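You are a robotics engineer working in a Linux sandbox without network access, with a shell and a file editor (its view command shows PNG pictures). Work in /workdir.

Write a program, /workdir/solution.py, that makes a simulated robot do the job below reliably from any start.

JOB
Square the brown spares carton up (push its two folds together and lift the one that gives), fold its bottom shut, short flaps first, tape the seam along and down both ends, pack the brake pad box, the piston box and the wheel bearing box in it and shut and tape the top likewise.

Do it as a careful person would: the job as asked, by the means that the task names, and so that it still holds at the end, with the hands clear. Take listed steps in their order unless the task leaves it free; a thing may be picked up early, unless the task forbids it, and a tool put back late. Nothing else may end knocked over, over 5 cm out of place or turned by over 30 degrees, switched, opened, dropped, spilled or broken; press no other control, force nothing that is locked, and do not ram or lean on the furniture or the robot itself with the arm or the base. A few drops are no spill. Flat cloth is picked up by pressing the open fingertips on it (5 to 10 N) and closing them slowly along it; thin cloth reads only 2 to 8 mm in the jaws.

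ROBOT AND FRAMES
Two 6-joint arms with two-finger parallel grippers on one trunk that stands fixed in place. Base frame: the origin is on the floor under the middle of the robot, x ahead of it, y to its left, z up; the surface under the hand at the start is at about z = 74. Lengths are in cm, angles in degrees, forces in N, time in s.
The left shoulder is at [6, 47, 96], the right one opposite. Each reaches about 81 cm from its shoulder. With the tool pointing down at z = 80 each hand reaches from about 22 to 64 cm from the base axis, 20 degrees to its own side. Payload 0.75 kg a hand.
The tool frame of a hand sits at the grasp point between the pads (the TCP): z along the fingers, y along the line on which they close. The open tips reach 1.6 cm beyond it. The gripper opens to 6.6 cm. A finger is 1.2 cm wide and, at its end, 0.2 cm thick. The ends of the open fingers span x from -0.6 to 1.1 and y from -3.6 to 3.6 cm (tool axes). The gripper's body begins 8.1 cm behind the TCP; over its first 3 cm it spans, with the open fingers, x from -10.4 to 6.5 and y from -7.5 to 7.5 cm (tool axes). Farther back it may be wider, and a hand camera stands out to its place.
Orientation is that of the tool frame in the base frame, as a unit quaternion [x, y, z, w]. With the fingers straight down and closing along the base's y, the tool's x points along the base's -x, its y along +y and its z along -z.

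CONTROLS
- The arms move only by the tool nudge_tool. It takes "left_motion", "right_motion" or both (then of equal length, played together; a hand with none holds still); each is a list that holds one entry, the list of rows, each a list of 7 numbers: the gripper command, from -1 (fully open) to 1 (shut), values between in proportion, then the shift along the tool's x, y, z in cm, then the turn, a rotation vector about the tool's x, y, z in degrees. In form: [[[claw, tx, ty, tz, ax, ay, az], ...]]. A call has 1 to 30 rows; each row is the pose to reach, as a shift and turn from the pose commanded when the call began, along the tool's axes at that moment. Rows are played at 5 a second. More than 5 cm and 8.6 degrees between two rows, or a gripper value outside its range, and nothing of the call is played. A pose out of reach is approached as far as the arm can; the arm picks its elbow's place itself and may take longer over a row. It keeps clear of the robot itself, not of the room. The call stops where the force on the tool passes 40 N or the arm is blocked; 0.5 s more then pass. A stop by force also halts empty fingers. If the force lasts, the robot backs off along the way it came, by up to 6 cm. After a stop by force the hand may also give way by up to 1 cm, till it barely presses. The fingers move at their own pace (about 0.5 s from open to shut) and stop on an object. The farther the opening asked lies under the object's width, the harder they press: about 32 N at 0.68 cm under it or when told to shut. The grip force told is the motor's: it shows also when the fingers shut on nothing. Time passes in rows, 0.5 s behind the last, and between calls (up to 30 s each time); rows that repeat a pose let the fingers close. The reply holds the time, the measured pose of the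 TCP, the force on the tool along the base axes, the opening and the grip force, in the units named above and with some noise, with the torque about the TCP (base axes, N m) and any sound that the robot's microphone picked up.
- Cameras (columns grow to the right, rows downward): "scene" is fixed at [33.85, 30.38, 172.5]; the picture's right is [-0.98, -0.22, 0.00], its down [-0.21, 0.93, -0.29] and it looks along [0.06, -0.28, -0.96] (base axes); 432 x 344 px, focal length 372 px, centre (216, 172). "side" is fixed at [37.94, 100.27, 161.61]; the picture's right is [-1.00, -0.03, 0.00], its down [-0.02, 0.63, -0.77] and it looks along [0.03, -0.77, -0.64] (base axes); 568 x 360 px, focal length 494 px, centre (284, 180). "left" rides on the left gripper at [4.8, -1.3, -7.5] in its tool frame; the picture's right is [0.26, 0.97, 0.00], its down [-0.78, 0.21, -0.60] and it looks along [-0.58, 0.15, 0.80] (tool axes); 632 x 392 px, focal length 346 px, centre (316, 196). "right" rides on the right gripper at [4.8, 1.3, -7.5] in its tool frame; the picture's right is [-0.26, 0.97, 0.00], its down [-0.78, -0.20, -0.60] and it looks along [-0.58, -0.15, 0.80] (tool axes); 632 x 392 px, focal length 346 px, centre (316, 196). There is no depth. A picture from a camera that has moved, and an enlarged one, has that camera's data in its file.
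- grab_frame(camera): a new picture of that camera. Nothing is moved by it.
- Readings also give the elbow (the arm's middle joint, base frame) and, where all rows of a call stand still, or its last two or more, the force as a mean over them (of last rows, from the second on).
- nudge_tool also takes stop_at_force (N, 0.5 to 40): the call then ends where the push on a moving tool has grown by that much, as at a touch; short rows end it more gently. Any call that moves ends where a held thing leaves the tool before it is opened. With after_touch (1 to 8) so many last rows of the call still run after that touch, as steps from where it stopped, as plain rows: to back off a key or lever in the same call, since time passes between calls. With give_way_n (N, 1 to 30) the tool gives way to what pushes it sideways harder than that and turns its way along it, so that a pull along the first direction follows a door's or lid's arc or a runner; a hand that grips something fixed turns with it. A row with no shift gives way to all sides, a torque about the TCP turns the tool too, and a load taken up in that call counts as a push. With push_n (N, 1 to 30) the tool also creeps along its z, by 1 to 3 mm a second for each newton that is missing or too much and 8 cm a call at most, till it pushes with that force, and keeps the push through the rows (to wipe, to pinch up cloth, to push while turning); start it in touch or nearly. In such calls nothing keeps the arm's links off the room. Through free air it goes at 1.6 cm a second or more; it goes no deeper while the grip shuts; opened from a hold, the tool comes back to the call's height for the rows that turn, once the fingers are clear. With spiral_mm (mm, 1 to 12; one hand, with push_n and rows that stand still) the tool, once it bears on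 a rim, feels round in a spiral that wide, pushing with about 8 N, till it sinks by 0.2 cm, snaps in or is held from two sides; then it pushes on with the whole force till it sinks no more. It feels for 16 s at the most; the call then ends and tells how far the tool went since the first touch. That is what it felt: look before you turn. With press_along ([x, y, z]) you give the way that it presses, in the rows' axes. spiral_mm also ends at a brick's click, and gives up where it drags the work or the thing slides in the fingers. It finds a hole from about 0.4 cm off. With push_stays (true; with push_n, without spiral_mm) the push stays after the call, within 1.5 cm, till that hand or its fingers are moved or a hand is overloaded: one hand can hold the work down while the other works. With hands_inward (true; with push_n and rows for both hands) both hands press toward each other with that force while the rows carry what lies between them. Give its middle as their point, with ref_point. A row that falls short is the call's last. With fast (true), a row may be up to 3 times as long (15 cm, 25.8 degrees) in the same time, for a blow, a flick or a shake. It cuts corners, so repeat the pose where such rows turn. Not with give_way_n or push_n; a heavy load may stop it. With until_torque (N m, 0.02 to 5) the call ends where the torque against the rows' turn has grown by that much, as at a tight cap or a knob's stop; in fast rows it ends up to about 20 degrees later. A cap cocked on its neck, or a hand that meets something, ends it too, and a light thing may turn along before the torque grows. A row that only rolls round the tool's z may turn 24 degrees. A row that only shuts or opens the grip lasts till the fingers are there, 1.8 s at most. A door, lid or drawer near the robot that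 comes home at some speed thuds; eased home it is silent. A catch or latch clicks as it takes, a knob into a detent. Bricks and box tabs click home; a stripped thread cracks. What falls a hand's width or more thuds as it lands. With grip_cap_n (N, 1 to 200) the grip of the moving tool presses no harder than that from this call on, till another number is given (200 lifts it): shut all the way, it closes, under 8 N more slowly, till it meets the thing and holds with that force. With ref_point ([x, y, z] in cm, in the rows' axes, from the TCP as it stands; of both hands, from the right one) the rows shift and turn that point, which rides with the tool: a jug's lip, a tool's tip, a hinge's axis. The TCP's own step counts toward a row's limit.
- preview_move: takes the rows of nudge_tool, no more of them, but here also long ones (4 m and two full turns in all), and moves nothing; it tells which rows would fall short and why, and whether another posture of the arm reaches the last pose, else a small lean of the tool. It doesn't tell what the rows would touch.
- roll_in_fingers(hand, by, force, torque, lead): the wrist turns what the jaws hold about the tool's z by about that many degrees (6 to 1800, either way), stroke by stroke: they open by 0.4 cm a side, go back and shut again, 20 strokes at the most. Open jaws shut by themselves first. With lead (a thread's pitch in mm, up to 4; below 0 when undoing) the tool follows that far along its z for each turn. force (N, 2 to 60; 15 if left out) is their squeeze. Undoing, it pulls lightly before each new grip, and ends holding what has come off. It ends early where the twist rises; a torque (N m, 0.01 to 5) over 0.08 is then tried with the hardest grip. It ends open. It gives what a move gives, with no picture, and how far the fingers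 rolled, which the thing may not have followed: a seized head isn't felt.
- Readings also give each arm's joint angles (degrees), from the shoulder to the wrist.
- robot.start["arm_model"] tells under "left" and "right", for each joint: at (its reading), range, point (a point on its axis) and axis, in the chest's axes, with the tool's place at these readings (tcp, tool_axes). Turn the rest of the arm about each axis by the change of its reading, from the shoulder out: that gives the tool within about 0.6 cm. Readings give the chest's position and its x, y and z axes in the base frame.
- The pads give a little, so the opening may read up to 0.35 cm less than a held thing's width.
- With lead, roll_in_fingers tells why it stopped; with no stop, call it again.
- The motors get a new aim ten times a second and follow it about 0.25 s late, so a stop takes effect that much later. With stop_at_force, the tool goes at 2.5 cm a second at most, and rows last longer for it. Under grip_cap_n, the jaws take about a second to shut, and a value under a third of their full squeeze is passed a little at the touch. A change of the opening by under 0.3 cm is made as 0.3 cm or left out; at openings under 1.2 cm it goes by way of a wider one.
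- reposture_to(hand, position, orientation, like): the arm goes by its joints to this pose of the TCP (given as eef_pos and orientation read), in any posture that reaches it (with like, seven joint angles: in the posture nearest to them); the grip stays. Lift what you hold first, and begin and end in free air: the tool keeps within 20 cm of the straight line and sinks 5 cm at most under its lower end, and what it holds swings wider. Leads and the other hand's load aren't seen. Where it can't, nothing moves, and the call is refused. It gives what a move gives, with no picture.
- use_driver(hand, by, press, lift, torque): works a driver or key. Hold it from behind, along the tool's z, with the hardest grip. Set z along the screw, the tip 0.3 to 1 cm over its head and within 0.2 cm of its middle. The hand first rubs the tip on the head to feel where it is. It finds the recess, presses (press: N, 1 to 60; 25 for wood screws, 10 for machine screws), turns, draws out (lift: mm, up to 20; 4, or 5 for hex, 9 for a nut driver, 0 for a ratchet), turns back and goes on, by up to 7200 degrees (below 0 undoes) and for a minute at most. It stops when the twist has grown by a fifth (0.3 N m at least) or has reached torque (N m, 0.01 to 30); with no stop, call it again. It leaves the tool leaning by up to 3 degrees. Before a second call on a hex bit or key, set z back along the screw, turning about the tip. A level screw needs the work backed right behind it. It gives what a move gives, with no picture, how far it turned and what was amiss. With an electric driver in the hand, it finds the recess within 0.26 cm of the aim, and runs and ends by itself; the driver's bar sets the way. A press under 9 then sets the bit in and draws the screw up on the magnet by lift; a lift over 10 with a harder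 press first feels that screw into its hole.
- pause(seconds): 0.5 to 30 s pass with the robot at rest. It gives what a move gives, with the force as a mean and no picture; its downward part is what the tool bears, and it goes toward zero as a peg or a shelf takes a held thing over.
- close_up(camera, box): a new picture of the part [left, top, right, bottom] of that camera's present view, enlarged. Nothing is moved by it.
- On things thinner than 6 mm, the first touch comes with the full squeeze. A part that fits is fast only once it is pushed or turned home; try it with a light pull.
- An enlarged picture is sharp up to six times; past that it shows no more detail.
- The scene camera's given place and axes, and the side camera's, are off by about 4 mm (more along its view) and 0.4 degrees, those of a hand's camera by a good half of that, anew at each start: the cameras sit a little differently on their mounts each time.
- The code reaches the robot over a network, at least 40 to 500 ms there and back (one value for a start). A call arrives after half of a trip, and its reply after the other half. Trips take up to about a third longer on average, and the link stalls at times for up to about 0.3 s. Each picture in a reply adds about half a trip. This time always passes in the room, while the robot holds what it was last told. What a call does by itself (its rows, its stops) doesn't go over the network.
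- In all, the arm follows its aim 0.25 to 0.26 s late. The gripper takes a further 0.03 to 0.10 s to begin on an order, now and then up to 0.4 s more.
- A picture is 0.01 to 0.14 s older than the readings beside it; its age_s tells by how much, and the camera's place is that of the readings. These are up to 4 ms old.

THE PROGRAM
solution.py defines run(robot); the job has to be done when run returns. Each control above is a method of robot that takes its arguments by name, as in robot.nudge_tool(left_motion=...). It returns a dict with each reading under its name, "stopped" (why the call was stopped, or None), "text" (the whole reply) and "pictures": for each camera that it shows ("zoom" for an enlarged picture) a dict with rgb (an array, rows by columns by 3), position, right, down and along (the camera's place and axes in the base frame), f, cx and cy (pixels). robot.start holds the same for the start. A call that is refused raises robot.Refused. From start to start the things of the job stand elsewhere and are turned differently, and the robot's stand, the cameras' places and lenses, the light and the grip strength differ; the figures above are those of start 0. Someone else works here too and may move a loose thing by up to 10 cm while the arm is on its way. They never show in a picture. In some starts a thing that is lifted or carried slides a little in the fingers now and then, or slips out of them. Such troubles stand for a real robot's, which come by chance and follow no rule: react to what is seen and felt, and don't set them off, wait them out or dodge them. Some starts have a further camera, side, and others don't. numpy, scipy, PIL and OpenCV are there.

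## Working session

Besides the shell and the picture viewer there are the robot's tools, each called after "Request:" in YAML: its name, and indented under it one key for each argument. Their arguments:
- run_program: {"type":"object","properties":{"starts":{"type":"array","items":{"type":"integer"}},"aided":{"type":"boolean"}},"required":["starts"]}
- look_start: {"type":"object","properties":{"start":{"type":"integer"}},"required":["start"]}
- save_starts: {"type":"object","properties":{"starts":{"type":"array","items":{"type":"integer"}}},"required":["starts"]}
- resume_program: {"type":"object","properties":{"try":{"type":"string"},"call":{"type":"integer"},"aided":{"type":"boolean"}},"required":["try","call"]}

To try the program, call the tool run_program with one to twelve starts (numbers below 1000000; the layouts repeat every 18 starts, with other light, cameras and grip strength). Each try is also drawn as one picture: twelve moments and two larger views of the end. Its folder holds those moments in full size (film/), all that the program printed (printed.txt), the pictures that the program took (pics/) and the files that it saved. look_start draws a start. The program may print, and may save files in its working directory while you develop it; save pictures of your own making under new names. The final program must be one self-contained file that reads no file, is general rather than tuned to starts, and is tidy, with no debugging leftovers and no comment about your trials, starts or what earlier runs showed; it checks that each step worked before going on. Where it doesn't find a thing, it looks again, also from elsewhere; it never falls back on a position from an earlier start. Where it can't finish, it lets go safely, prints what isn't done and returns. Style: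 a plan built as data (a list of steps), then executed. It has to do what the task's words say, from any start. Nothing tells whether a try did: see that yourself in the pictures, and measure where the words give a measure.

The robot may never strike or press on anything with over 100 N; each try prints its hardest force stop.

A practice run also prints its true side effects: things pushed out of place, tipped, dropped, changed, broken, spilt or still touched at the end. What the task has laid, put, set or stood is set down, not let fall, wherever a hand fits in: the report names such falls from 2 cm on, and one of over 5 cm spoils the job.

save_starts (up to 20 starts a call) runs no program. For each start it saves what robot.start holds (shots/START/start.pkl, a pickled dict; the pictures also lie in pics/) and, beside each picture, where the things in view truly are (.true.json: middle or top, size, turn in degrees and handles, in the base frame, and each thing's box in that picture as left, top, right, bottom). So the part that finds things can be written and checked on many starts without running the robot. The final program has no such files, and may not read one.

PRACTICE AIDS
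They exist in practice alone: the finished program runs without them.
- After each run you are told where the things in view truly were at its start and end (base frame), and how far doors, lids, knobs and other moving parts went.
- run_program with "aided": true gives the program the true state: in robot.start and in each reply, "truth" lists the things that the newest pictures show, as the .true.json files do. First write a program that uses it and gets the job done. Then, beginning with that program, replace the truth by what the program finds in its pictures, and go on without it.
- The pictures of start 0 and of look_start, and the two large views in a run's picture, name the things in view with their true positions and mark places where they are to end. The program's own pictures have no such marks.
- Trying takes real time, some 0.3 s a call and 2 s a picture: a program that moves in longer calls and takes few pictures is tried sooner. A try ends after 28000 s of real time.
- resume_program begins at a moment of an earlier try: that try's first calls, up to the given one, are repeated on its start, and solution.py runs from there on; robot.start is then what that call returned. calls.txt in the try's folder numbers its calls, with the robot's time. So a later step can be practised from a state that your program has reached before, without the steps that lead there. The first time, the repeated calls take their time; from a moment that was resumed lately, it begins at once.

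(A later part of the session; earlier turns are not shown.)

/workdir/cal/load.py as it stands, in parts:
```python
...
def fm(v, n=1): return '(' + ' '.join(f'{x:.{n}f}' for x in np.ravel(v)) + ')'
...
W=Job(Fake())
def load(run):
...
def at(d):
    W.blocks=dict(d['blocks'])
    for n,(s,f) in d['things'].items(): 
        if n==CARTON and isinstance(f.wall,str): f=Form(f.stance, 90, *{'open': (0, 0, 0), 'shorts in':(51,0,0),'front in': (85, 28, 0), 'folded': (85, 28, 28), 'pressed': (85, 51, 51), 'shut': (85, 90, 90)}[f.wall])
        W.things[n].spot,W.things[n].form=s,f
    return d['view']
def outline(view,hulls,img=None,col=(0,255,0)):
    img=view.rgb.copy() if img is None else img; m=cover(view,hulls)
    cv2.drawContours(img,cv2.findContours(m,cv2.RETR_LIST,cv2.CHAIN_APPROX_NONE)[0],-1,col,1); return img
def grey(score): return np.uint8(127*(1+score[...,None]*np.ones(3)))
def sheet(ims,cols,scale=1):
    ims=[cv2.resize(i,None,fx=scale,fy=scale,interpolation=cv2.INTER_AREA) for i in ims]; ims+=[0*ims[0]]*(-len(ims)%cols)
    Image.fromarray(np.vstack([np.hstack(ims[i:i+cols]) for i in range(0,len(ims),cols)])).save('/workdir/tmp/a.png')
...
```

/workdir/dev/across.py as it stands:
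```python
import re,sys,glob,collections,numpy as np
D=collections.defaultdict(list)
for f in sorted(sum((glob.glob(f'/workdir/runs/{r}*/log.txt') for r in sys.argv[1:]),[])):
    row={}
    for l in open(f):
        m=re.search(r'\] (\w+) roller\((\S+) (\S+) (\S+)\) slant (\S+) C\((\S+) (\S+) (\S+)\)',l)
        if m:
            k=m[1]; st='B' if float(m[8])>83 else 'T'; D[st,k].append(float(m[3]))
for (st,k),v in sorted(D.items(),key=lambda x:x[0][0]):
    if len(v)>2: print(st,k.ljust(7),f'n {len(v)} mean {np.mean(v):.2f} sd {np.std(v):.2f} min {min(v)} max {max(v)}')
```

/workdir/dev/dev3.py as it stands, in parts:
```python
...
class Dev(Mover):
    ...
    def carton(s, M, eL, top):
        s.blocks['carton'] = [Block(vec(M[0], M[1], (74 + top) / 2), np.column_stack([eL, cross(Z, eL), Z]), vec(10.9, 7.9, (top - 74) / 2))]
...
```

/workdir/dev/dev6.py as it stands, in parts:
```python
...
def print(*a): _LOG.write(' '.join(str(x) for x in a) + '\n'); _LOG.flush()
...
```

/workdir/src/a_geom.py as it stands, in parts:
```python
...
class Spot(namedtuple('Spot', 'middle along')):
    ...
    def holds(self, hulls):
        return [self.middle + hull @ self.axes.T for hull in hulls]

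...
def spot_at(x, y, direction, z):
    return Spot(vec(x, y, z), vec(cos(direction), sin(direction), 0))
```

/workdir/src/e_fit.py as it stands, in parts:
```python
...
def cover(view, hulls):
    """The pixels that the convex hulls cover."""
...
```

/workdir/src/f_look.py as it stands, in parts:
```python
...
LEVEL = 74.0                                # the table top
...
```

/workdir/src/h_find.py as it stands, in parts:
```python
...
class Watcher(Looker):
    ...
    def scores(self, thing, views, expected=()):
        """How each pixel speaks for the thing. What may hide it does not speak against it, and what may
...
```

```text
truly, at the end (base frame, cm): brown spares carton middle [46.9, -17.4, 79.2], turned -101.0 degrees; brake pad box middle [41.7, -12.4, 76.2], turned -154.0 degrees; brown spares carton inside top [39.4, -16.0, 74.8], turned -101.0 degrees; piston box middle [40.4, -21.1, 77.3], turned -54.0 degrees; wheel bearing box middle [42.0, -12.3, 79.1], turned 25.0 degrees; brown spares carton right top flap middle [38.1, -22.7, 83.9], turned to 90.0 degrees (shut 90.0, open 0.0); brown spares carton back top flap middle [35.6, -15.3, 84.3], turned to 90.3 degrees (shut 90.0, open 0.0); brown spares carton right wall middle [37.3, -26.5, 79.2], turned to 89.7 degrees (shut 90.0, open 0.0); brown spares carton front top flap middle [43.2, -16.7, 84.3], turned to 90.3 degrees (shut 90.0, open 0.0); brown spares carton back wall middle [31.8, -14.6, 79.2], turned to 90.3 degrees (shut 90.0, open 0.0); brown spares carton left top flap middle [40.7, -9.2, 83.9], turned to 90.0 degrees (shut 90.0, open 0.0); brown spares carton back bottom flap middle [35.6, -15.3, 74.2], turned to 90.0 degrees (shut 90.0, open 0.0); red tape gun middle [46.7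, -43.6, 76.9], turned -1.0 degrees; brown spares carton front bottom flap middle [43.2, -16.7, 74.2], turned to 90.0 degrees (shut 90.0, open 0.0); brown spares carton left wall middle [41.4, -5.5, 79.2], turned to 89.7 degrees (shut 90.0, open 0.0); brown spares carton left bottom flap middle [40.7, -9.2, 74.5], turned to 89.7 degrees (shut 90.0, open 0.0)
truly, parts that move: brown spares carton left bottom flap turns from 90 (shut) to 0 (open) degrees: 0 at the start, 0 to 112.9 on the way, 89.7 at the end; brown spares carton front bottom flap turns from 90 (shut) to 0 (open) degrees: 0 at the start, 0 to 90.3 on the way, 90 at the end; brown spares carton back bottom flap turns from 90 (shut) to 0 (open) degrees: 0 at the start, 0 to 90.3 on the way, 90 at the end; brown spares carton left wall turns from 90 (shut) to 0 (open) degrees: 2 at the start, 2 to 134.3 on the way, 89.7 at the end; brown spares carton right bottom flap turns from 90 (shut) to 0 (open) degrees: -0 at the start, -0 to 109.1 on the way, 89.7 at the end; brown spares carton back wall turns from 90 (shut) to 0 (open) degrees: 178 at the start, 45.7 to 178 on the way, 90.3 at the end; brown spares carton left top flap turns from 90 (shut) to 0 (open) degrees: 0 at the start, 0 to 108.8 on the way, 90 at the end; brown spares carton right wall turns from 90 (shut) to 0 (open) degrees: 2 at the start, 2 to 134.3 on the way, 89.7 at the end
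reached step 13 of 13

start 38: the program ran to its end; ended at 288 s after 146 calls; force stops 0; side effects: none; picture: runs/119_start38/film.png
truly, at the start (base frame, cm): brake pad box middle [51.9, 9.3, 75.5], turned -140.0 degrees; brown spares carton inside top [28.6, -6.9, 81.8], turned -85.0 degrees; piston box middle [36.2, 22.0, 76.6], turned -92.0 degrees; wheel bearing box middle [57.3, 26.5, 75.4], turned -11.0 degrees; brown spares carton left bottom flap middle [24.4, -4.3, 74.8], turned to 0.0 degrees (shut 90.0, open 0.0); brown spares carton front bottom flap middle [24.2, -7.3, 74.2], turned to 0.0 degrees (shut 90.0, open 0.0); brown spares carton left wall middle [32.8, -3.6, 74.8], turned to 2.0 degrees (shut 90.0, open 0.0); brown spares carton back bottom flap middle [25.6, -22.3, 75.1], turned to 0.0 degrees (shut 90.0, open 0.0); brown spares carton left top flap middle [41.3, -2.8, 74.8], turned to 0.0 degrees (shut 90.0, open 0.0); brown spares carton back wall middle [34.4, -21.5, 75.1], turned to 178.0 degrees (shut 90.0, open 0.0); brown spares carton right bottom flap middle [26.2, -25.2, 74.4], turned to -0.0 degrees (shut 90.0, open 0.0); brown spares carton front top flap middle [41.9, -5.8, 74.2], turned to 0.0 degrees (shut 90.0, open 0.0); brown spares carton right wall middle [34.7, -24.5, 74.4], turned to 2.0 degrees (shut 90.0, open 0.0); brown spares carton back top flap middle [43.3, -20.7, 75.1], turned to 0.0 degrees (shut 90.0, open 0.0); brown spares carton right top flap middle [43.1, -23.7, 74.4], turned to -0.0 degrees (shut 90.0, open 0.0)
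truly, at the end (base frame, cm): brake pad box middle [51.9, 9.3, 75.5], turned -140.0 degrees; brown spares carton inside top [28.6, -6.9, 81.8], turned -85.0 degrees; piston box middle [36.2, 22.0, 76.6], turned -92.0 degrees; wheel bearing box middle [57.3, 26.5, 75.4], turned -11.0 degrees; brown spares carton front top flap middle [41.9, -5.8, 74.2], turned to 0.0 degrees (shut 90.0, open 0.0); brown spares carton left top flap middle [41.3, -2.8, 74.8], turned to 0.0 degrees (shut 90.0, open 0.0); brown spares carton back top flap middle [43.3, -20.7, 75.1], turned to 0.0 degrees (shut 90.0, open 0.0); brown spares carton left wall middle [32.8, -3.6, 74.8], turned to 2.0 degrees (shut 90.0, open 0.0); brown spares carton back wall middle [34.4, -21.5, 75.1], turned to 178.0 degrees (shut 90.0, open 0.0); brown spares carton right top flap middle [43.1, -23.7, 74.4], turned to -0.0 degrees (shut 90.0, open 0.0); brown spares carton right wall middle [34.7, -24.5, 74.4], turned to 2.0 degrees (shut 90.0, open 0.0); brown spares carton left bottom flap middle [24.4, -4.3, 74.8], turned to 0.0 degrees (shut 90.0, open 0.0); brown spares carton front bottom flap middle [24.2, -7.3, 74.2], turned to 0.0 degrees (shut 90.0, open 0.0); brown spares carton back bottom flap middle [25.6, -22.3, 75.1], turned to 0.0 degrees (shut 90.0, open 0.0); leaflet middle [74.4, -7.9, 87.3], turned -87.0 degrees; brown spares carton right bottom flap middle [26.2, -25.2, 74.4], turned to -0.0 degrees (shut 90.0, open 0.0)
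truly, parts that move: brown spares carton left bottom flap turns from 90 (shut) to 0 (open) degrees: 0 at the start, 0 to 0 on the way, 0 at the end; brown spares carton front bottom flap turns from 90 (shut) to 0 (open) degrees: 0 at the start, 0 to 0 on the way, 0 at the end; brown spares carton left wall turns from 90 (shut) to 0 (open) degrees: 2 at the start, 2 to 2 on the way, 2 at the end; brown spares carton back bottom flap turns from 90 (shut) to 0 (open) degrees: 0 at the start, 0 to 0 on the way, 0 at the end; brown spares carton left top flap turns from 90 (shut) to 0 (open) degrees: 0 at the start, 0 to 0 on the way, 0 at the end; brown spares carton back wall turns from 90 (shut) to 0 (open) degrees: 178 at the start, 178 to 178 on the way, 178 at the end; brown spares carton right bottom flap turns from 90 (shut) to 0 (open) degrees: -0 at the start, -0 to -0 on the way, -0 at the end; brown spares carton front top flap turns from 90 (shut) to 0 (open) degrees: 0 at the start, 0 to 0 on the way, 0 at the end
reached step 1 of 13
```

```bash
cd /workdir; python3 dev/sum.py 119_ | cut -c1-200; python3 dev/across.py 119_
```

```text
119_start30 12 [1372.2] real 1989 clock 1381.7 | across 0.3 0.4 -0.1 -0.3 0.2 0.1 | mis 0.06 conf 0.86
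119_start36 12 [1218.8] real 1848 clock 1226.2 | across -0.4 -0.3 -0.9 -0.2 0.4 -0.2 | mis 0.042 conf 0.42
   11 [993.0] the tape does not hold the seam and both ends <- tape False (2.46 1.39 2.01)
119_start24 11 [1181.0] real 2095 clock 1491.2 | across 0.0 0.6 -0.3 | mis 0.061 conf 0.27
   2 [112.7] stopped in row 5 (left hand): the held thing left the tool; the comman <- >> 197.4 ['stopped in row 5 (left hand)=the held thing left the tool; the commanded pose is now
   2 [112.7] the fold has not given <- [295.9] mid  C(40.5 -13.1 74.7) y-85 W(2) b(0 0 0 0) t(0 0 0 0) |l e(-1.0 -1.8 0.3) F(4 -4 -3) 
   9 [972.4] the wheel bearing box is not where it was seen <- [985] v105 confirm wheel  21888/16613 err(-3.42 9.39 1.58)
   9 [972.4] the wheel bearing box has slid in the fingers <- [1056] v115 hold wheel  (1.2 -0.0 2.2 -2.9 -0.5) mis 0.007 w 4.56 err(1.2 0.1 -1.1)
   >> 1072.8 ['heard=thud']
   11 [1181.0] the tape gun does not hang as it should <- [1283] v139 hold tape g (-0.3 0.2 -3.3 0.1 0.2) mis 0.075 w 2.16 err(0.8 0.1 0.7) piv 104.7 tru
   11 [1181.0] stopped in row 6 (right hand): the held thing left the tool; the comma <- >> 1384.3 ['stopped in row 6 (right hand)=the held thing left the tool; the commanded pose is n
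   11 [1181.0] the tape gun does not hang as it should <- [1467] v164 hold tape g (-0.3 0.1 -3.5 0.1 0.2) mis 0.060 w 2.16 err(0.8 0.1 0.6) piv 104.5 tru
   GAVE UP
119_start20 12 [1421.4] real 2046 clock 1431.1 | across -0.2 0.4 -0.5 -0.7 0.5 0.2 | mis 0.047 conf 0.30
   2 [119.0] the piston box is not where it was seen <- [131] v20 confirm piston 16038/23697 err(1.46 -9.54 1.03)
119_start38 1 [89.7] real 477 clock 288.4 | across  | mis 0.041 conf 0.00
   1 [89.7] the carton was not found <- [146] v24 NO tape g  (36.2 -49.9 -1.1) err(1.23 0.29 -1.14) mis 0.157 firm 756
   1 [89.7] the carton was not found <- [212] v34 NO tape g  (36.3 -49.9 -1.4) err(1.30 0.31 -1.42) mis 0.158 firm 738
   1 [89.7] the carton was not found <- [278] v44 NO tape g  (36.2 -49.9 -1.1) err(1.24 0.33 -1.14) mis 0.159 firm 785
   GAVE UP
119_start35 12 [1563.2] real 2151 clock 1572.9 | across -0.1 0.5 0.1 -0.6 0.3 0.1 | mis 0.085 conf 0.62
   2 [127.2] the fold has not given <- [278.7] mid  C(40.5 -13.8 74.7) y-84 W(2) b(0 0 0 0) t(0 0 0 0) |l e(-1.6 -1.9 0.5) F(4 -4 -3) 
119_start28 9 [905.8] real 1394 clock 979.0 | across -0.2 0.0 -0.1 | mis 0.081 conf 0.36
   9 [905.8] the wheel bearing box cannot be taken as the carton needs <- [936] v80 ok wheel   (60.3 -7.5 59.1) err(0.18 0.13 1.06) mis 0.000 firm 55
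   9 [905.8] the wheel bearing box is not where it was seen <- [955] v86 confirm wheel  16941/18969 err(-0.73 -8.38 2.02)
   9 [905.8] there is no way to set the wheel bearing box aside <- [974] v91 ok wheel   (61.3 1.2 57.4) err(0.25 0.28 0.39) mis 0.000 firm 66
   GAVE UP
119_start29 12 [1392.5] real 2033 clock 1400.4 | across -0.4 0.3 -0.0 -0.7 0.4 0.1 | mis 0.085 conf 0.41
   2 [124.0] the piston box is not where it was seen <- [163] v23 confirm piston 31598/24214 err(7.72 2.57 -2.99)
119_start31 12 [1619.5] real 2239 clock 1629.1 | across -0.1 -0.3 -0.5 -0.6 0.2 0.3 | mis 0.051 conf 0.27
   2 [113.5] the piston box is not where it was seen <- [121] v20 confirm piston 25401/23133 err(-3.51 -4.09 1.28)
   2 [113.5] stopped in row 7 (left hand): the held thing left the tool; the comman <- >> 159.6 ['stopped in row 7 (left hand)=the held thing left the tool; the commanded pose is now
   7 [924.5] stopped in row 6 (left hand): the held thing left the tool; the comman <- >> 949.8 ['stopped in row 6 (left hand)=the held thing left the tool; the commanded pose is now
119_start25 12 [1296.1] real 1937 clock 1304.1 | across -0.4 0.6 0.5 0.3 0.8 0.2 | mis 0.063 conf 0.53
119_start19 12 [1501.8] real 2176 clock 1511.6 | across -0.1 -0.2 -0.2 -0.4 -0.1 -0.8 | mis 0.059 conf 0.31
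   11 [1171.8] stopped in row 9 (right hand): the held thing left the tool; the comma <- >> 1280.0 ['stopped in row 9 (right hand)=the held thing left the tool; the commanded pose is n
119_start33 12 [1477.5] real 2136 clock 1487.5 | across -0.4 0.9 0.6 -0.6 -0.1 -0.2 | mis 0.085 conf 0.45
   2 [126.1] the piston box is not where it was seen <- [137] v20 confirm piston 30741/24020 err(-7.54 -4.63 -1.89)
B wall    n 11 mean 0.13 sd 0.22 min -0.2 max 0.6
B stick   n 11 mean -0.18 sd 0.21 min -0.4 max 0.3
B up      n 11 mean 0.43 sd 0.25 min 0.0 max 1.0
B edge    n 11 mean 0.13 sd 0.22 min -0.1 max 0.6
B top     n 11 mean 0.26 sd 0.39 min -0.3 max 0.9
B off     n 11 mean 0.05 sd 0.35 min -0.4 max 0.7
B over    n 11 mean -0.13 sd 0.42 min -0.9 max 0.6
B down54  n 11 mean -0.10 sd 0.39 min -0.8 max 0.6
B down50  n 11 mean 0.24 sd 0.44 min -0.7 max 0.9
B down44  n 11 mean 0.27 sd 0.36 min -0.5 max 0.9
B down38  n 11 mean 0.28 sd 0.38 min -0.6 max 0.9
T wall    n 9 mean -0.12 sd 0.28 min -0.5 max 0.4
T stick   n 9 mean -0.42 sd 0.30 min -0.7 max 0.3
T up      n 9 mean 0.13 sd 0.29 min -0.3 max 0.8
T edge    n 9 mean -0.03 sd 0.35 min -0.5 max 0.6
T top     n 9 mean 0.29 sd 0.27 min -0.1 max 0.8
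T off     n 9 mean 0.27 sd 0.31 min -0.3 max 0.8
T over    n 9 mean -0.02 sd 0.32 min -0.8 max 0.3
T down54  n 9 mean 0.03 sd 0.34 min -0.7 max 0.5
T down50  n 9 mean 0.19 sd 0.30 min -0.5 max 0.5
T down44  n 3 mean 0.17 sd 0.39 min -0.2 max 0.7
```

```bash
cd /workdir; sed -n '/== 9/,/== 10/p;/== 11/,$p' runs/119_start24/log.txt | grep -v "rule out\|shut C\|pressed\|confirm carton" | cut -c1-210 | sed 's/next (.*//' ; sed -n '/== 11/,/wall/p' runs/119_start19/log.txt | grep -v "rule out\|shut C\|pressed\|carton" | cut -c1-310
```

```text
== 9 [972.4] pack the wheel bearing box
  [976] v103 ok carton (90 0 0 0) (40.4 0.3 -93.0) err(-0.25 -0.06 -0.96) mis 0.010 firm 1349 
  [980] v104 ok wheel   (62.1 20.0 -30.4) err(-0.32 -0.01 -0.42) mis 0.000 firm 130
  [985] v105 confirm wheel  21888/16613 err(-3.42 9.39 1.58)
Trouble at "pack the wheel bearing box": the wheel bearing box is not where it was seen
  [997] v107 ok carton (90 0 0 0) (40.4 0.4 -92.8) err(-0.23 -0.04 -0.85) mis 0.010 firm 1406 
  [1000] v109 ok carton (90 0 0 0) (40.4 0.4 -92.8) err(-0.25 -0.01 -0.78) mis 0.010 firm 1465 
  [1004] v110 ok wheel   (65.1 10.7 -32.2) err(-0.40 0.06 -0.20) mis 0.000 firm 103
  [1010] v111 confirm wheel  0/18146 err(-0.40 0.06 -0.20)
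  [1020] v112 hold wheel  (0.0 0.7 -0.1 -1.0 0.0) mis 0.000 w 4.56 err(0.5 -0.3 0.2)
  [1031] v113 ok wheel   (62.4 10.3 -29.6) err(-0.47 0.05 -0.55) mis 0.000 firm 96
  [1035] v114 confirm wheel  0/16447 err(-0.47 0.05 -0.55)
  [1056] v115 hold wheel  (1.2 -0.0 2.2 -2.9 -0.5) mis 0.007 w 4.56 err(1.2 0.1 -1.1)
Trouble at "pack the wheel bearing box": the wheel bearing box has slid in the fingers
  [1064] v116 ok carton (90 0 0 0) (40.5 0.5 -92.9) err(-0.19 0.09 -0.88) mis 0.006 firm 763 
  [1066] v117 ok carton (90 0 0 0) (40.4 0.5 -93.0) err(-0.21 0.07 -1.02) mis 0.006 firm 768 
== 10 [1065.8] fold its top shut
== 11 [1181.0] tape its top
  [1186] v127 ok tape g  (40.8 -64.5 -0.8) err(-0.36 0.19 -0.83) mis 0.017 firm 564
  [1216] v130 ok carton (90 85 28 28) (38.9 -15.4 -100.3) err(-0.35 0.05 -0.29) mis 0.004 firm 1017 
  [1259] v134 ok carton (90 85 90 90) (38.8 -15.7 -99.8) err(-0.46 0.04 1.21) mis 0.006 firm 1643 
  [1266] v135 confirm tape g 278/37818 err(-0.36 0.19 -0.83)
  [1274] v136 hold tape g (-0.2 0.2 -14.9 0.0 0.2) mis 0.130 w 2.16 err(0.1 0.1 0.1) piv 80.1 true 80.8
  [1278] v137 hold tape g (0.2 0.0 2.0 -0.3 0.2) mis 0.053 w 2.16 err(0.0 0.1 0.1) piv 100.1 true 98.6
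  [1281] v138 hold tape g (-0.5 0.2 -6.3 0.1 0.1) mis 0.039 w 2.16 err(0.5 0.2 0.5) piv 101.7 true 106.8
  [1283] v139 hold tape g (-0.3 0.2 -3.3 0.1 0.2) mis 0.075 w 2.16 err(0.8 0.1 0.7) piv 104.7 true 112.8
Trouble at "tape its top": the tape gun does not hang as it should
  [1290] v140 hold tape g (1.3 -0.4 7.9 0.0 0.2) mis 0.041 w 2.16 err(0.1 0.0 -0.1) piv 115.9 true 116.8
  [1336] v144 ok carton (90 85 51 51) (38.8 -15.6 -100.9) err(-0.34 -0.08 0.05) mis 0.015 firm 2283 
  tape False (0.96 1.01 1.02)
  [1341] v145 ok tape g  (41.9 -64.3 -1.0) err(-0.40 0.18 -1.04) mis 0.021 firm 520
  [1371] v149 ok carton (90 85 90 90) (38.8 -15.5 -99.7) err(-0.40 0.06 1.28) mis 0.007 firm 1702 
  [1378] v150 confirm tape g 153/37694 err(-0.40 0.18 -1.04)
   >> 1384.3 ['stopped in row 6 (right hand)=the held thing left the tool; the commanded pose is now the ', 'l(0 1 3)(-0.0 -0.1 -0.0)(72 60 0 53 -76 38 -86)(38.7 -15.9 85.7)', 'r(-1 0 0)(-0.0 -0.0 -0.0)(-25 19 
Trouble at "tape its top": stopped in row 6 (right hand): the held thing left the tool; the commanded pose is now the measured one
  [1408] v154 ok carton (90 85 51 51) (38.8 -15.6 -100.6) err(-0.33 0.03 0.38) mis 0.013 firm 2490 
  tape False (1.00 1.01 1.03)
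  [1413] v155 ok tape g  (41.7 -64.9 -0.6) err(-0.38 0.23 -0.62) mis 0.017 firm 519
  [1445] v159 ok carton (90 85 90 90) (38.8 -15.5 -99.9) err(-0.41 0.07 1.06) mis 0.006 firm 1852 
  [1450] v160 confirm tape g 136/38801 err(-0.38 0.23 -0.62)
  [1459] v161 hold tape g (-0.2 0.3 -14.4 -0.0 0.2) mis 0.127 w 2.16 err(0.1 0.0 0.0) piv 80.6 true 81.0
  [1463] v162 hold tape g (-0.0 0.1 2.3 -0.2 0.2) mis 0.063 w 2.16 err(0.1 0.1 0.3) piv 100.9 true 100.1
  [1465] v163 hold tape g (-0.3 0.2 -5.5 -0.0 0.2) mis 0.034 w 2.18 err(0.5 0.1 0.4) piv 102.5 true 106.9
  [1467] v164 hold tape g (-0.3 0.1 -3.5 0.1 0.2) mis 0.060 w 2.16 err(0.8 0.1 0.6) piv 104.5 true 111.9
Trouble at "tape its top": the tape gun does not hang as it should
  [1476] v165 hold tape g (1.4 -0.4 13.9 -0.1 0.2) mis 0.042 w 2.16 err(0.0 0.1 -0.1) piv 121.9 true 122.4
GAVE UP
real 2095 clock 1491.2
== 11 [1171.8] tape its top
  [1182] v96 ok tape g  (41.3 -44.9 -0.1) err(0.42 0.38 -0.12) mis 0.041 firm 453
  [1273] v105 confirm tape g 601/37362 err(0.42 0.38 -0.12)
   >> 1280.0 ['stopped in row 9 (right hand)=the held thing left the tool; the commanded pose is now the ', 'l(-1 0 3)(-0.0 0.0 -0.0)(73 61 0 51 -75 40 -89)(38.5 -16.1 85.2)', 'r(2 0 0)(0.0 0.1 -0.0)(4 10 0 117 -3 36 5)(46.6 -45.1 87.4)']
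Trouble at "tape its top": stopped in row 9 (right hand): the held thing left the tool; the commanded pose is now the measured one
  tape False (1.01 1.01 1.00)
  [1318] v110 ok tape g  (42.4 -47.2 0.1) err(0.41 0.35 0.13) mis 0.040 firm 412
  [1361] v115 confirm tape g 564/37662 err(0.41 0.35 0.13)
  [1370] v116 hold tape g (0.2 -0.3 0.9 -0.7 -0.0) mis 0.052 w 2.18 err(-0.4 0.4 0.0) piv 95.9 true 95.8
  [1374] v117 hold tape g (0.2 -0.2 6.1 -0.2 -0.0) mis 0.068 w 2.18 err(-0.6 0.4 0.2) piv 114.1 true 114.9
  [1383] v118 hold tape g (-0.0 -0.0 -0.4 0.8 0.1) mis 0.053 w 2.15 err(-0.2 0.4 0.4) piv 113.7 true 114.6
  [1387.1] wall roller(-13.4 0.0 -5.3) slant 15 C(39.3 -15.9 79.2) y-100 W(90) b(90 90 90 90) t(90 90 90 90) |l e(-0.7 -0.3 0.1) F(2 -7 21) |r e(0.1 -0.0 0.0) F(-4 -7 -5)
```

```bash
cd /workdir; head -12 runs/119_start38/log.txt | cut -c1-150; cat > tmp/t.py <<'E'
exec(open('/workdir/cal/load.py').read())
L=load('119_start38'); ns=[n for n in L if L[n]['tag']=='survey'][:5]
views=[at(L[n]) for n in ns]
sc=W.scores(W.carton,views); t=spot_at(33.6,-14,-85,LEVEL)
ims=[]
for v,s in list(zip(views,sc)): ims+=[outline(v,t.holds(W.carton.shape)),grey(s)]
sheet(ims[:4]+ims[8:],4,.5)
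for v in views:
    m=cv2.erode(cover(v,t.holds(W.carton.shape)),np.ones((15,15)))>v.hidden
    if m.sum()>100: print([fm(np.percentile(x[m],[5,50,95]),2) for x in v.tints])
E
python3 tmp/t.py
```

```text
== 0 [0.0] calibrate the arms
== 1 [89.7] find the things
  [123] v19 NO carton (2 0 0 0) (13.1 -21.9 -49.1) err(-20.63 -7.84 35.91) mis 0.432 firm 445 next (7 0 0 0) -335 W(2) b(0 0 0 0) t(0 0 0 0)
  [123] v19 NO carton (2 0 0 0) (13.6 -35.4 2.1) err(-20.17 -21.31 87.07) mis 0.441 firm 32 next (7 0 0 0) -383 W(2) b(0 0 0 0) t(0 0 0 0)
  [123] v19 NO carton (2 0 0 0) (14.4 -4.7 -199.7) err(-19.36 9.37 65.25) mis 0.463 firm 93 next (7 0 0 0) -481 W(2) b(0 0 0 0) t(0 0 0 0)
  [123] v19 NO carton (2 0 0 0) (12.8 -21.5 -49.1) err(-20.97 -7.45 35.90) mis 0.496 firm 442 next (7 0 0 0) -352 W(2) b(0 0 0 0) t(0 0 0 0)
  [123] v19 NO tape g  (60.0 -52.5 147.1) err(25.04 -2.34 -32.93) mis 0.329 firm 115
  [123] v19 NO tape g  (60.0 -52.8 145.7) err(25.03 -2.59 -34.31) mis 0.322 firm 173
  [123] v19 NO tape g  (60.2 -52.8 -213.8) err(25.22 -2.60 -33.83) mis 0.323 firm 115
  [123] v19 NO tape g  (60.1 -52.8 145.6) err(25.09 -2.58 -34.43) mis 0.320 firm 123
  [123] v19 ok brake   (52.5 9.6 40.8) err(0.62 0.35 0.84) mis 0.025 firm 145
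  [123] v19 ok piston  (36.7 22.3 88.6) err(0.49 0.28 0.58) mis 0.017 firm 237
['(-3.14 16.96 42.57)', '(0.00 0.01 0.02)', '(0.97 1.01 1.05)']
['(6.13 7.19 8.15)', '(0.11 0.12 0.13)', '(1.05 1.10 1.16)']
['(5.33 6.32 7.25)', '(0.13 0.14 0.16)', '(0.99 1.06 1.11)']
['(-54.69 7.38 40.82)', '(0.00 0.01 0.02)', '(0.92 0.99 1.03)']
```

View /workdir/tmp/a.png

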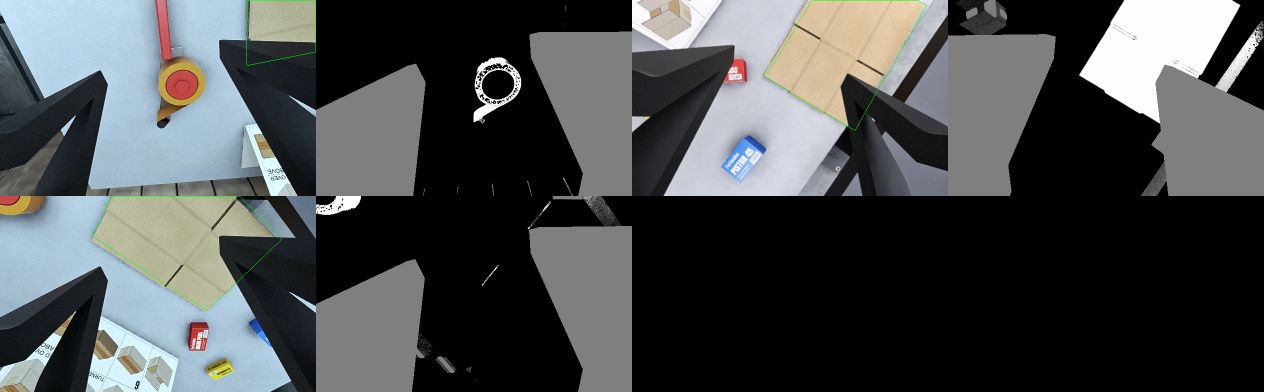

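```bash
cd /workdir && wc -l src/*.py && cat src/d_cal.py
```

```text
  133 src/a_geom.py
  260 src/b_arm.py
  143 src/c_room.py
  120 src/d_cal.py
   81 src/e_fit.py
   99 src/f_look.py
  117 src/g_things.py
  170 src/h_find.py
   85 src/i_poses.py
  540 src/j_job.py
   28 src/y_plan.py
   11 src/z_run.py
 1787 total

# --------------------------------------------------------------------------- pictures and calibration
DOUBT = np.tile(vec(*[2.0] * 6, *[0.25] * 3, *[0.2] * 3, *[0.15] * 3), 2)   # of joint offsets, camera mount and shoulder


class View:
    """A picture of a hand camera. Where it was taken from follows the arm's calibration."""

    def __init__(self, arm, picture):
        p, R = arm.pose_of(arm.read)
        self.arm, self.read, self.rgb = arm, arm.read, picture['rgb']
        self.on_hand = (R.T @ (picture['position'] + arm.shift - p),
                        R.T @ np.column_stack([picture['right'], picture['down'], picture['along']]))
        self.focal, self.centre = picture['f'], vec(picture['cx'], picture['cy']) - 0.5
        self.locate()

    def locate(self):
        self.tool = p, R = self.arm.pose_of(self.read + self.arm.offset)
        self.place = p + R @ (self.on_hand[0] + self.arm.mount[3:])
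        self.axes = R @ turn_by(self.arm.mount[:3]) @ self.on_hand[1]

    def pixels(self, points):
        seen = (points - self.place) @ self.axes
        return self.centre + self.focal * seen[..., :2] / np.maximum(seen[..., 2:], 1)

    def sights(self, pixels):
        """Unit directions of pixels, in the camera's axes."""
        rays = np.c_[(pixels - self.centre) / self.focal, np.ones(len(pixels))]
        return rays / np.linalg.norm(rays, axis=1, keepdims=True)

    def on_level(self, pixels, z):
        rays = self.sights(pixels) @ self.axes.T
        return self.place + rays * (z - self.place[2]) / np.minimum(rays[:, 2:], -1e-3)

    @cached_property
    def tints(self):
        """Hue, strength of colour and lightness of each pixel, against the grey of the table."""
        def parts(rgb):
            red, green, blue = np.moveaxis(rgb, -1, 0)
            total = red + green + blue + 1e-3
            warm, lime = (red - blue) / total, (2 * green - red - blue) / total / 3 ** 0.5
            return np.degrees(np.arctan2(lime, warm)), np.hypot(warm, lime), rgb.max(-1)

        rgb = cv2.GaussianBlur(np.float32(self.rgb), (0, 0), 0.7)
        grey = rgb[(parts(rgb)[1] < 0.07) & (rgb.min(-1) > 105)]
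        return parts(rgb / (np.median(grey, axis=0) if len(grey) > 3000 else np.float32(170)))

    @cached_property
    def features(self):
        grey = cv2.cvtColor(self.rgb, cv2.COLOR_RGB2GRAY)
        dark = cv2.morphologyEx((grey < 60).astype(np.uint8), cv2.MORPH_OPEN, np.ones((9, 9)))
        sift = cv2.SIFT_create(1500, contrastThreshold=0.02, enable_precise_upscale=True)
        spots, marks = sift.detectAndCompute(grey, 1 - cv2.dilate(dark, np.ones((15, 15))))
        if marks is None:
            return np.zeros((0, 2)), np.zeros((0, 128), np.float32)
        return np.array([spot.pt for spot in spots]), np.sqrt(marks / marks.sum(1, keepdims=True))


def common_features(a, b):
    """Pairs of features that two views share on one flat thing."""
    (here, these), (there, those) = a.features, b.features
    if min(len(here), len(there)) < 20:
        return []
    gap = 2 - 2 * these @ those.T
    best, second = np.partition(gap, 1, axis=1)[:, :2].T
    mine = np.flatnonzero((best < 0.75 * second) & (gap.argmin(0)[gap.argmin(1)] == np.arange(len(here))))
    yours = gap.argmin(1)[mine]
    if len(mine) < 20:
        return []
    fits = cv2.findHomography(here[mine], there[yours], cv2.USAC_MAGSAC, 1.5)[1].ravel() > 0
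    return list(zip(mine[fits], yours[fits])) if fits.sum() >= 18 else []


class Bundle:
    """Points that several views share, and the calibration under which all lines of sight meet in them."""

    def __init__(self, views):
        self.views = views
        spots, _, twin = np.unique(np.vstack([np.c_[[k] * len(view.features[0]), view.features[0]] for k, view in enumerate(views)]),
                                   axis=0, return_index=True, return_inverse=True)
        first = np.cumsum([0] + [len(view.features[0]) for view in views])
        links = np.array([(first[i] + m, first[j] + n) for i in range(len(views)) for j in range(i)
                          for m, n in common_features(views[i], views[j])], int).reshape(-1, 2)
        graph = coo_matrix((np.ones(len(links)), twin.ravel()[links].T), (len(spots),) * 2)
        point = connected_components(graph, directed=False)[1]
        kept = np.bincount(point)[point] > 1
        self.point, self.view = np.unique(point[kept], return_inverse=True)[1], spots[kept, 0].astype(int)
        self.sight = np.vstack([view.sights(spots[kept][self.view == k, 1:]) for k, view in enumerate(views)])
        self.trust, self.distance = np.ones(kept.sum()), np.full(kept.sum(), 50.0)
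        self.gather = coo_matrix((self.trust, (self.point, np.arange(kept.sum()))), (kept.sum() and self.point.max() + 1, kept.sum())).tocsr()

    def misses(self):
        """The angles, in degrees, by which the lines of sight miss their points."""
        for view in self.views:
            view.locate()
        place = np.array([view.place for view in self.views])[self.view]
        ray = np.einsum('nij,nj->ni', np.array([view.axes for view in self.views])[self.view], self.sight)
        square = (np.eye(3) - ray[:, :, None] * ray[:, None]) * (self.trust / self.distance ** 2)[:, None, None]
        normal = (self.gather @ square.reshape(-1, 9)).reshape(-1, 3, 3) + 1e-12 * np.eye(3)
        self.points = np.linalg.solve(normal, (self.gather @ np.einsum('nij,nj->ni', square, place))[..., None])[..., 0]
        way = self.points[self.point] - place
        self.reach = np.linalg.norm(way, axis=1)
        return np.degrees(np.cross(ray, way) / self.reach[:, None])

    def adjust(self, arms):
        """Finds the arms' calibration. Returns the usual miss in degrees."""
        def misses(values):
            for arm, own in zip(arms, values.reshape(2, -1)):
                arm.offset, arm.mount, arm.shift = own[:6], own[6:12], own[12:]
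            return self.misses()

        values = np.concatenate([np.r_[arm.offset, arm.mount, arm.shift] for arm in arms])
        for scale in (4, 3, 2, 1, 0.6, 0.4, 0.25, 0.15, 0.1, 0.1, 0.1, 0.1):
            miss = np.linalg.norm(misses(values), axis=1)
            self.trust, self.distance = 1 / (1 + (miss / scale) ** 2), np.clip(self.reach, 20, 300)
            weight = np.sqrt(self.trust)[:, None] / (3 * scale)
            now = (misses(values) * weight).ravel()
            slope = np.array([((misses(values + step) * weight).ravel() - now) / 1e-3 for step in 1e-3 * np.eye(len(values))])
            values = values - np.linalg.solve(slope @ slope.T + np.diag(DOUBT ** -2), slope @ now + values / DOUBT ** 2)
        return np.median(np.linalg.norm(misses(values), axis=1))
```

```bash
cd /workdir && cat src/y_plan.py src/z_run.py && cat dev/mk.sh && cat cal/load.py
```

```text
# --------------------------------------------------------------------------- the plan
Step = namedtuple('Step', 'words action')
PLAN = [Step('calibrate the arms', Job.calibrate),
        Step('find the things', Job.survey),
        Step('square the carton up', Job.square),
        Step('stand it bottom up', Job.stand_up),
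        Step('fold its bottom shut', Job.fold),
        Step('tape its bottom', Job.tape),
        Step('turn it over', Job.turn_over),
        *[Step(f'pack the {name}', partial(Job.pack, name=name)) for name in BOXES],
        Step('fold its top shut', Job.fold),
        Step('tape its top', Job.tape),
        Step('take the hands away', Job.withdraw)]
TRIES = 4


def carry_out(job, step):
    """Tells whether the step worked; after a trouble the hands let go safely and try anew."""
    for _ in range(TRIES):
        try:
            step.action(job)
            return True
        except (Trouble, job.robot.Refused) as trouble:
            print(f'Trouble at "{step.words}": {trouble}')
            with suppress(Trouble, job.robot.Refused):
                job.recover()
    return False


def run(robot):
    job = Job(robot)
    for number, step in enumerate(PLAN):
        if not carry_out(job, step):
            with suppress(Trouble, robot.Refused):
                job.withdraw()
            print('Not done:', '; '.join(step.words for step in PLAN[number:]))
            return
    print('The job is done.')
#!/bin/bash
# mk.sh [python lines...] : dev build
cd /workdir; cat src/[a-y]_*.py dev/dev6.py > solution.py; for a in "$@"; do if [ -f "$a" ]; then cat "$a"; else echo "$a"; fi >> solution.py; done; python3 -m py_compile solution.py && echo ok
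import pickle,time,glob,sys,types,builtins
for f in sorted(glob.glob('/workdir/src/[a-y]_*.py')): exec(compile(open(f).read(),f.split('/')[-1],'exec'))
from PIL import Image
np.set_printoptions(precision=2, suppress=True, linewidth=170)
def fm(v, n=1): return '(' + ' '.join(f'{x:.{n}f}' for x in np.ravel(v)) + ')'
G=globals()
class U(pickle.Unpickler):
    def find_class(s,m,n): return G[n] if n in G and 'run_path' in m else super().find_class(m,n)
class Fake:
    Refused=KeyError
    def __init__(s,k=0): s.start=pickle.load(open(f'/workdir/shots/{k}/start.pkl','rb'))
W=Job(Fake())
def load(run):
    run=glob.glob(f'/workdir/runs/{run}*')[0] if '_start' not in run else '/workdir/runs/'+run
    import os
    if os.path.exists(f'{run}/views.pkl'): arms,vlog,W.bare=U(open(f'{run}/views.pkl','rb')).load()
    else:
        vlog=[]; f=open(f'{run}/views2.pkl','rb')
        while f.peek(1):
            d=U(f).load()
            if 'bare' in d: W.bare=d['bare']
            else: vlog.append(d)
    for d in vlog: d['view'].locate()
    return {d['n']:d for d in vlog}
def at(d):
    W.blocks=dict(d['blocks'])
    for n,(s,f) in d['things'].items(): 
        if n==CARTON and isinstance(f.wall,str): f=Form(f.stance, 90, *{'open': (0, 0, 0), 'shorts in':(51,0,0),'front in': (85, 28, 0), 'folded': (85, 28, 28), 'pressed': (85, 51, 51), 'shut': (85, 90, 90)}[f.wall])
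        W.things[n].spot,W.things[n].form=s,f
    return d['view']
def outline(view,hulls,img=None,col=(0,255,0)):
    img=view.rgb.copy() if img is None else img; m=cover(view,hulls)
    cv2.drawContours(img,cv2.findContours(m,cv2.RETR_LIST,cv2.CHAIN_APPROX_NONE)[0],-1,col,1); return img
def grey(score): return np.uint8(127*(1+score[...,None]*np.ones(3)))
def sheet(ims,cols,scale=1):
    ims=[cv2.resize(i,None,fx=scale,fy=scale,interpolation=cv2.INTER_AREA) for i in ims]; ims+=[0*ims[0]]*(-len(ims)%cols)
    Image.fromarray(np.vstack([np.hstack(ims[i:i+cols]) for i in range(0,len(ims),cols)])).save('/workdir/tmp/a.png')
def show(L,items,cols=4,scale=0.5):
    ims=[]
    for n,name in items:
        v=at(L[n]); t=W.things[name]; h=L[n]['hold']
        hulls=[v.tool[0]+h.points(x)@v.tool[1].T for x in t.shape] if h else t.spot.holds(t.shape) if t.spot else []
        ims+=[outline(v,hulls),outline(v,hulls,grey(W.scores(t,[v],hulls)[0]))]
    sheet(ims,cols,scale)
```

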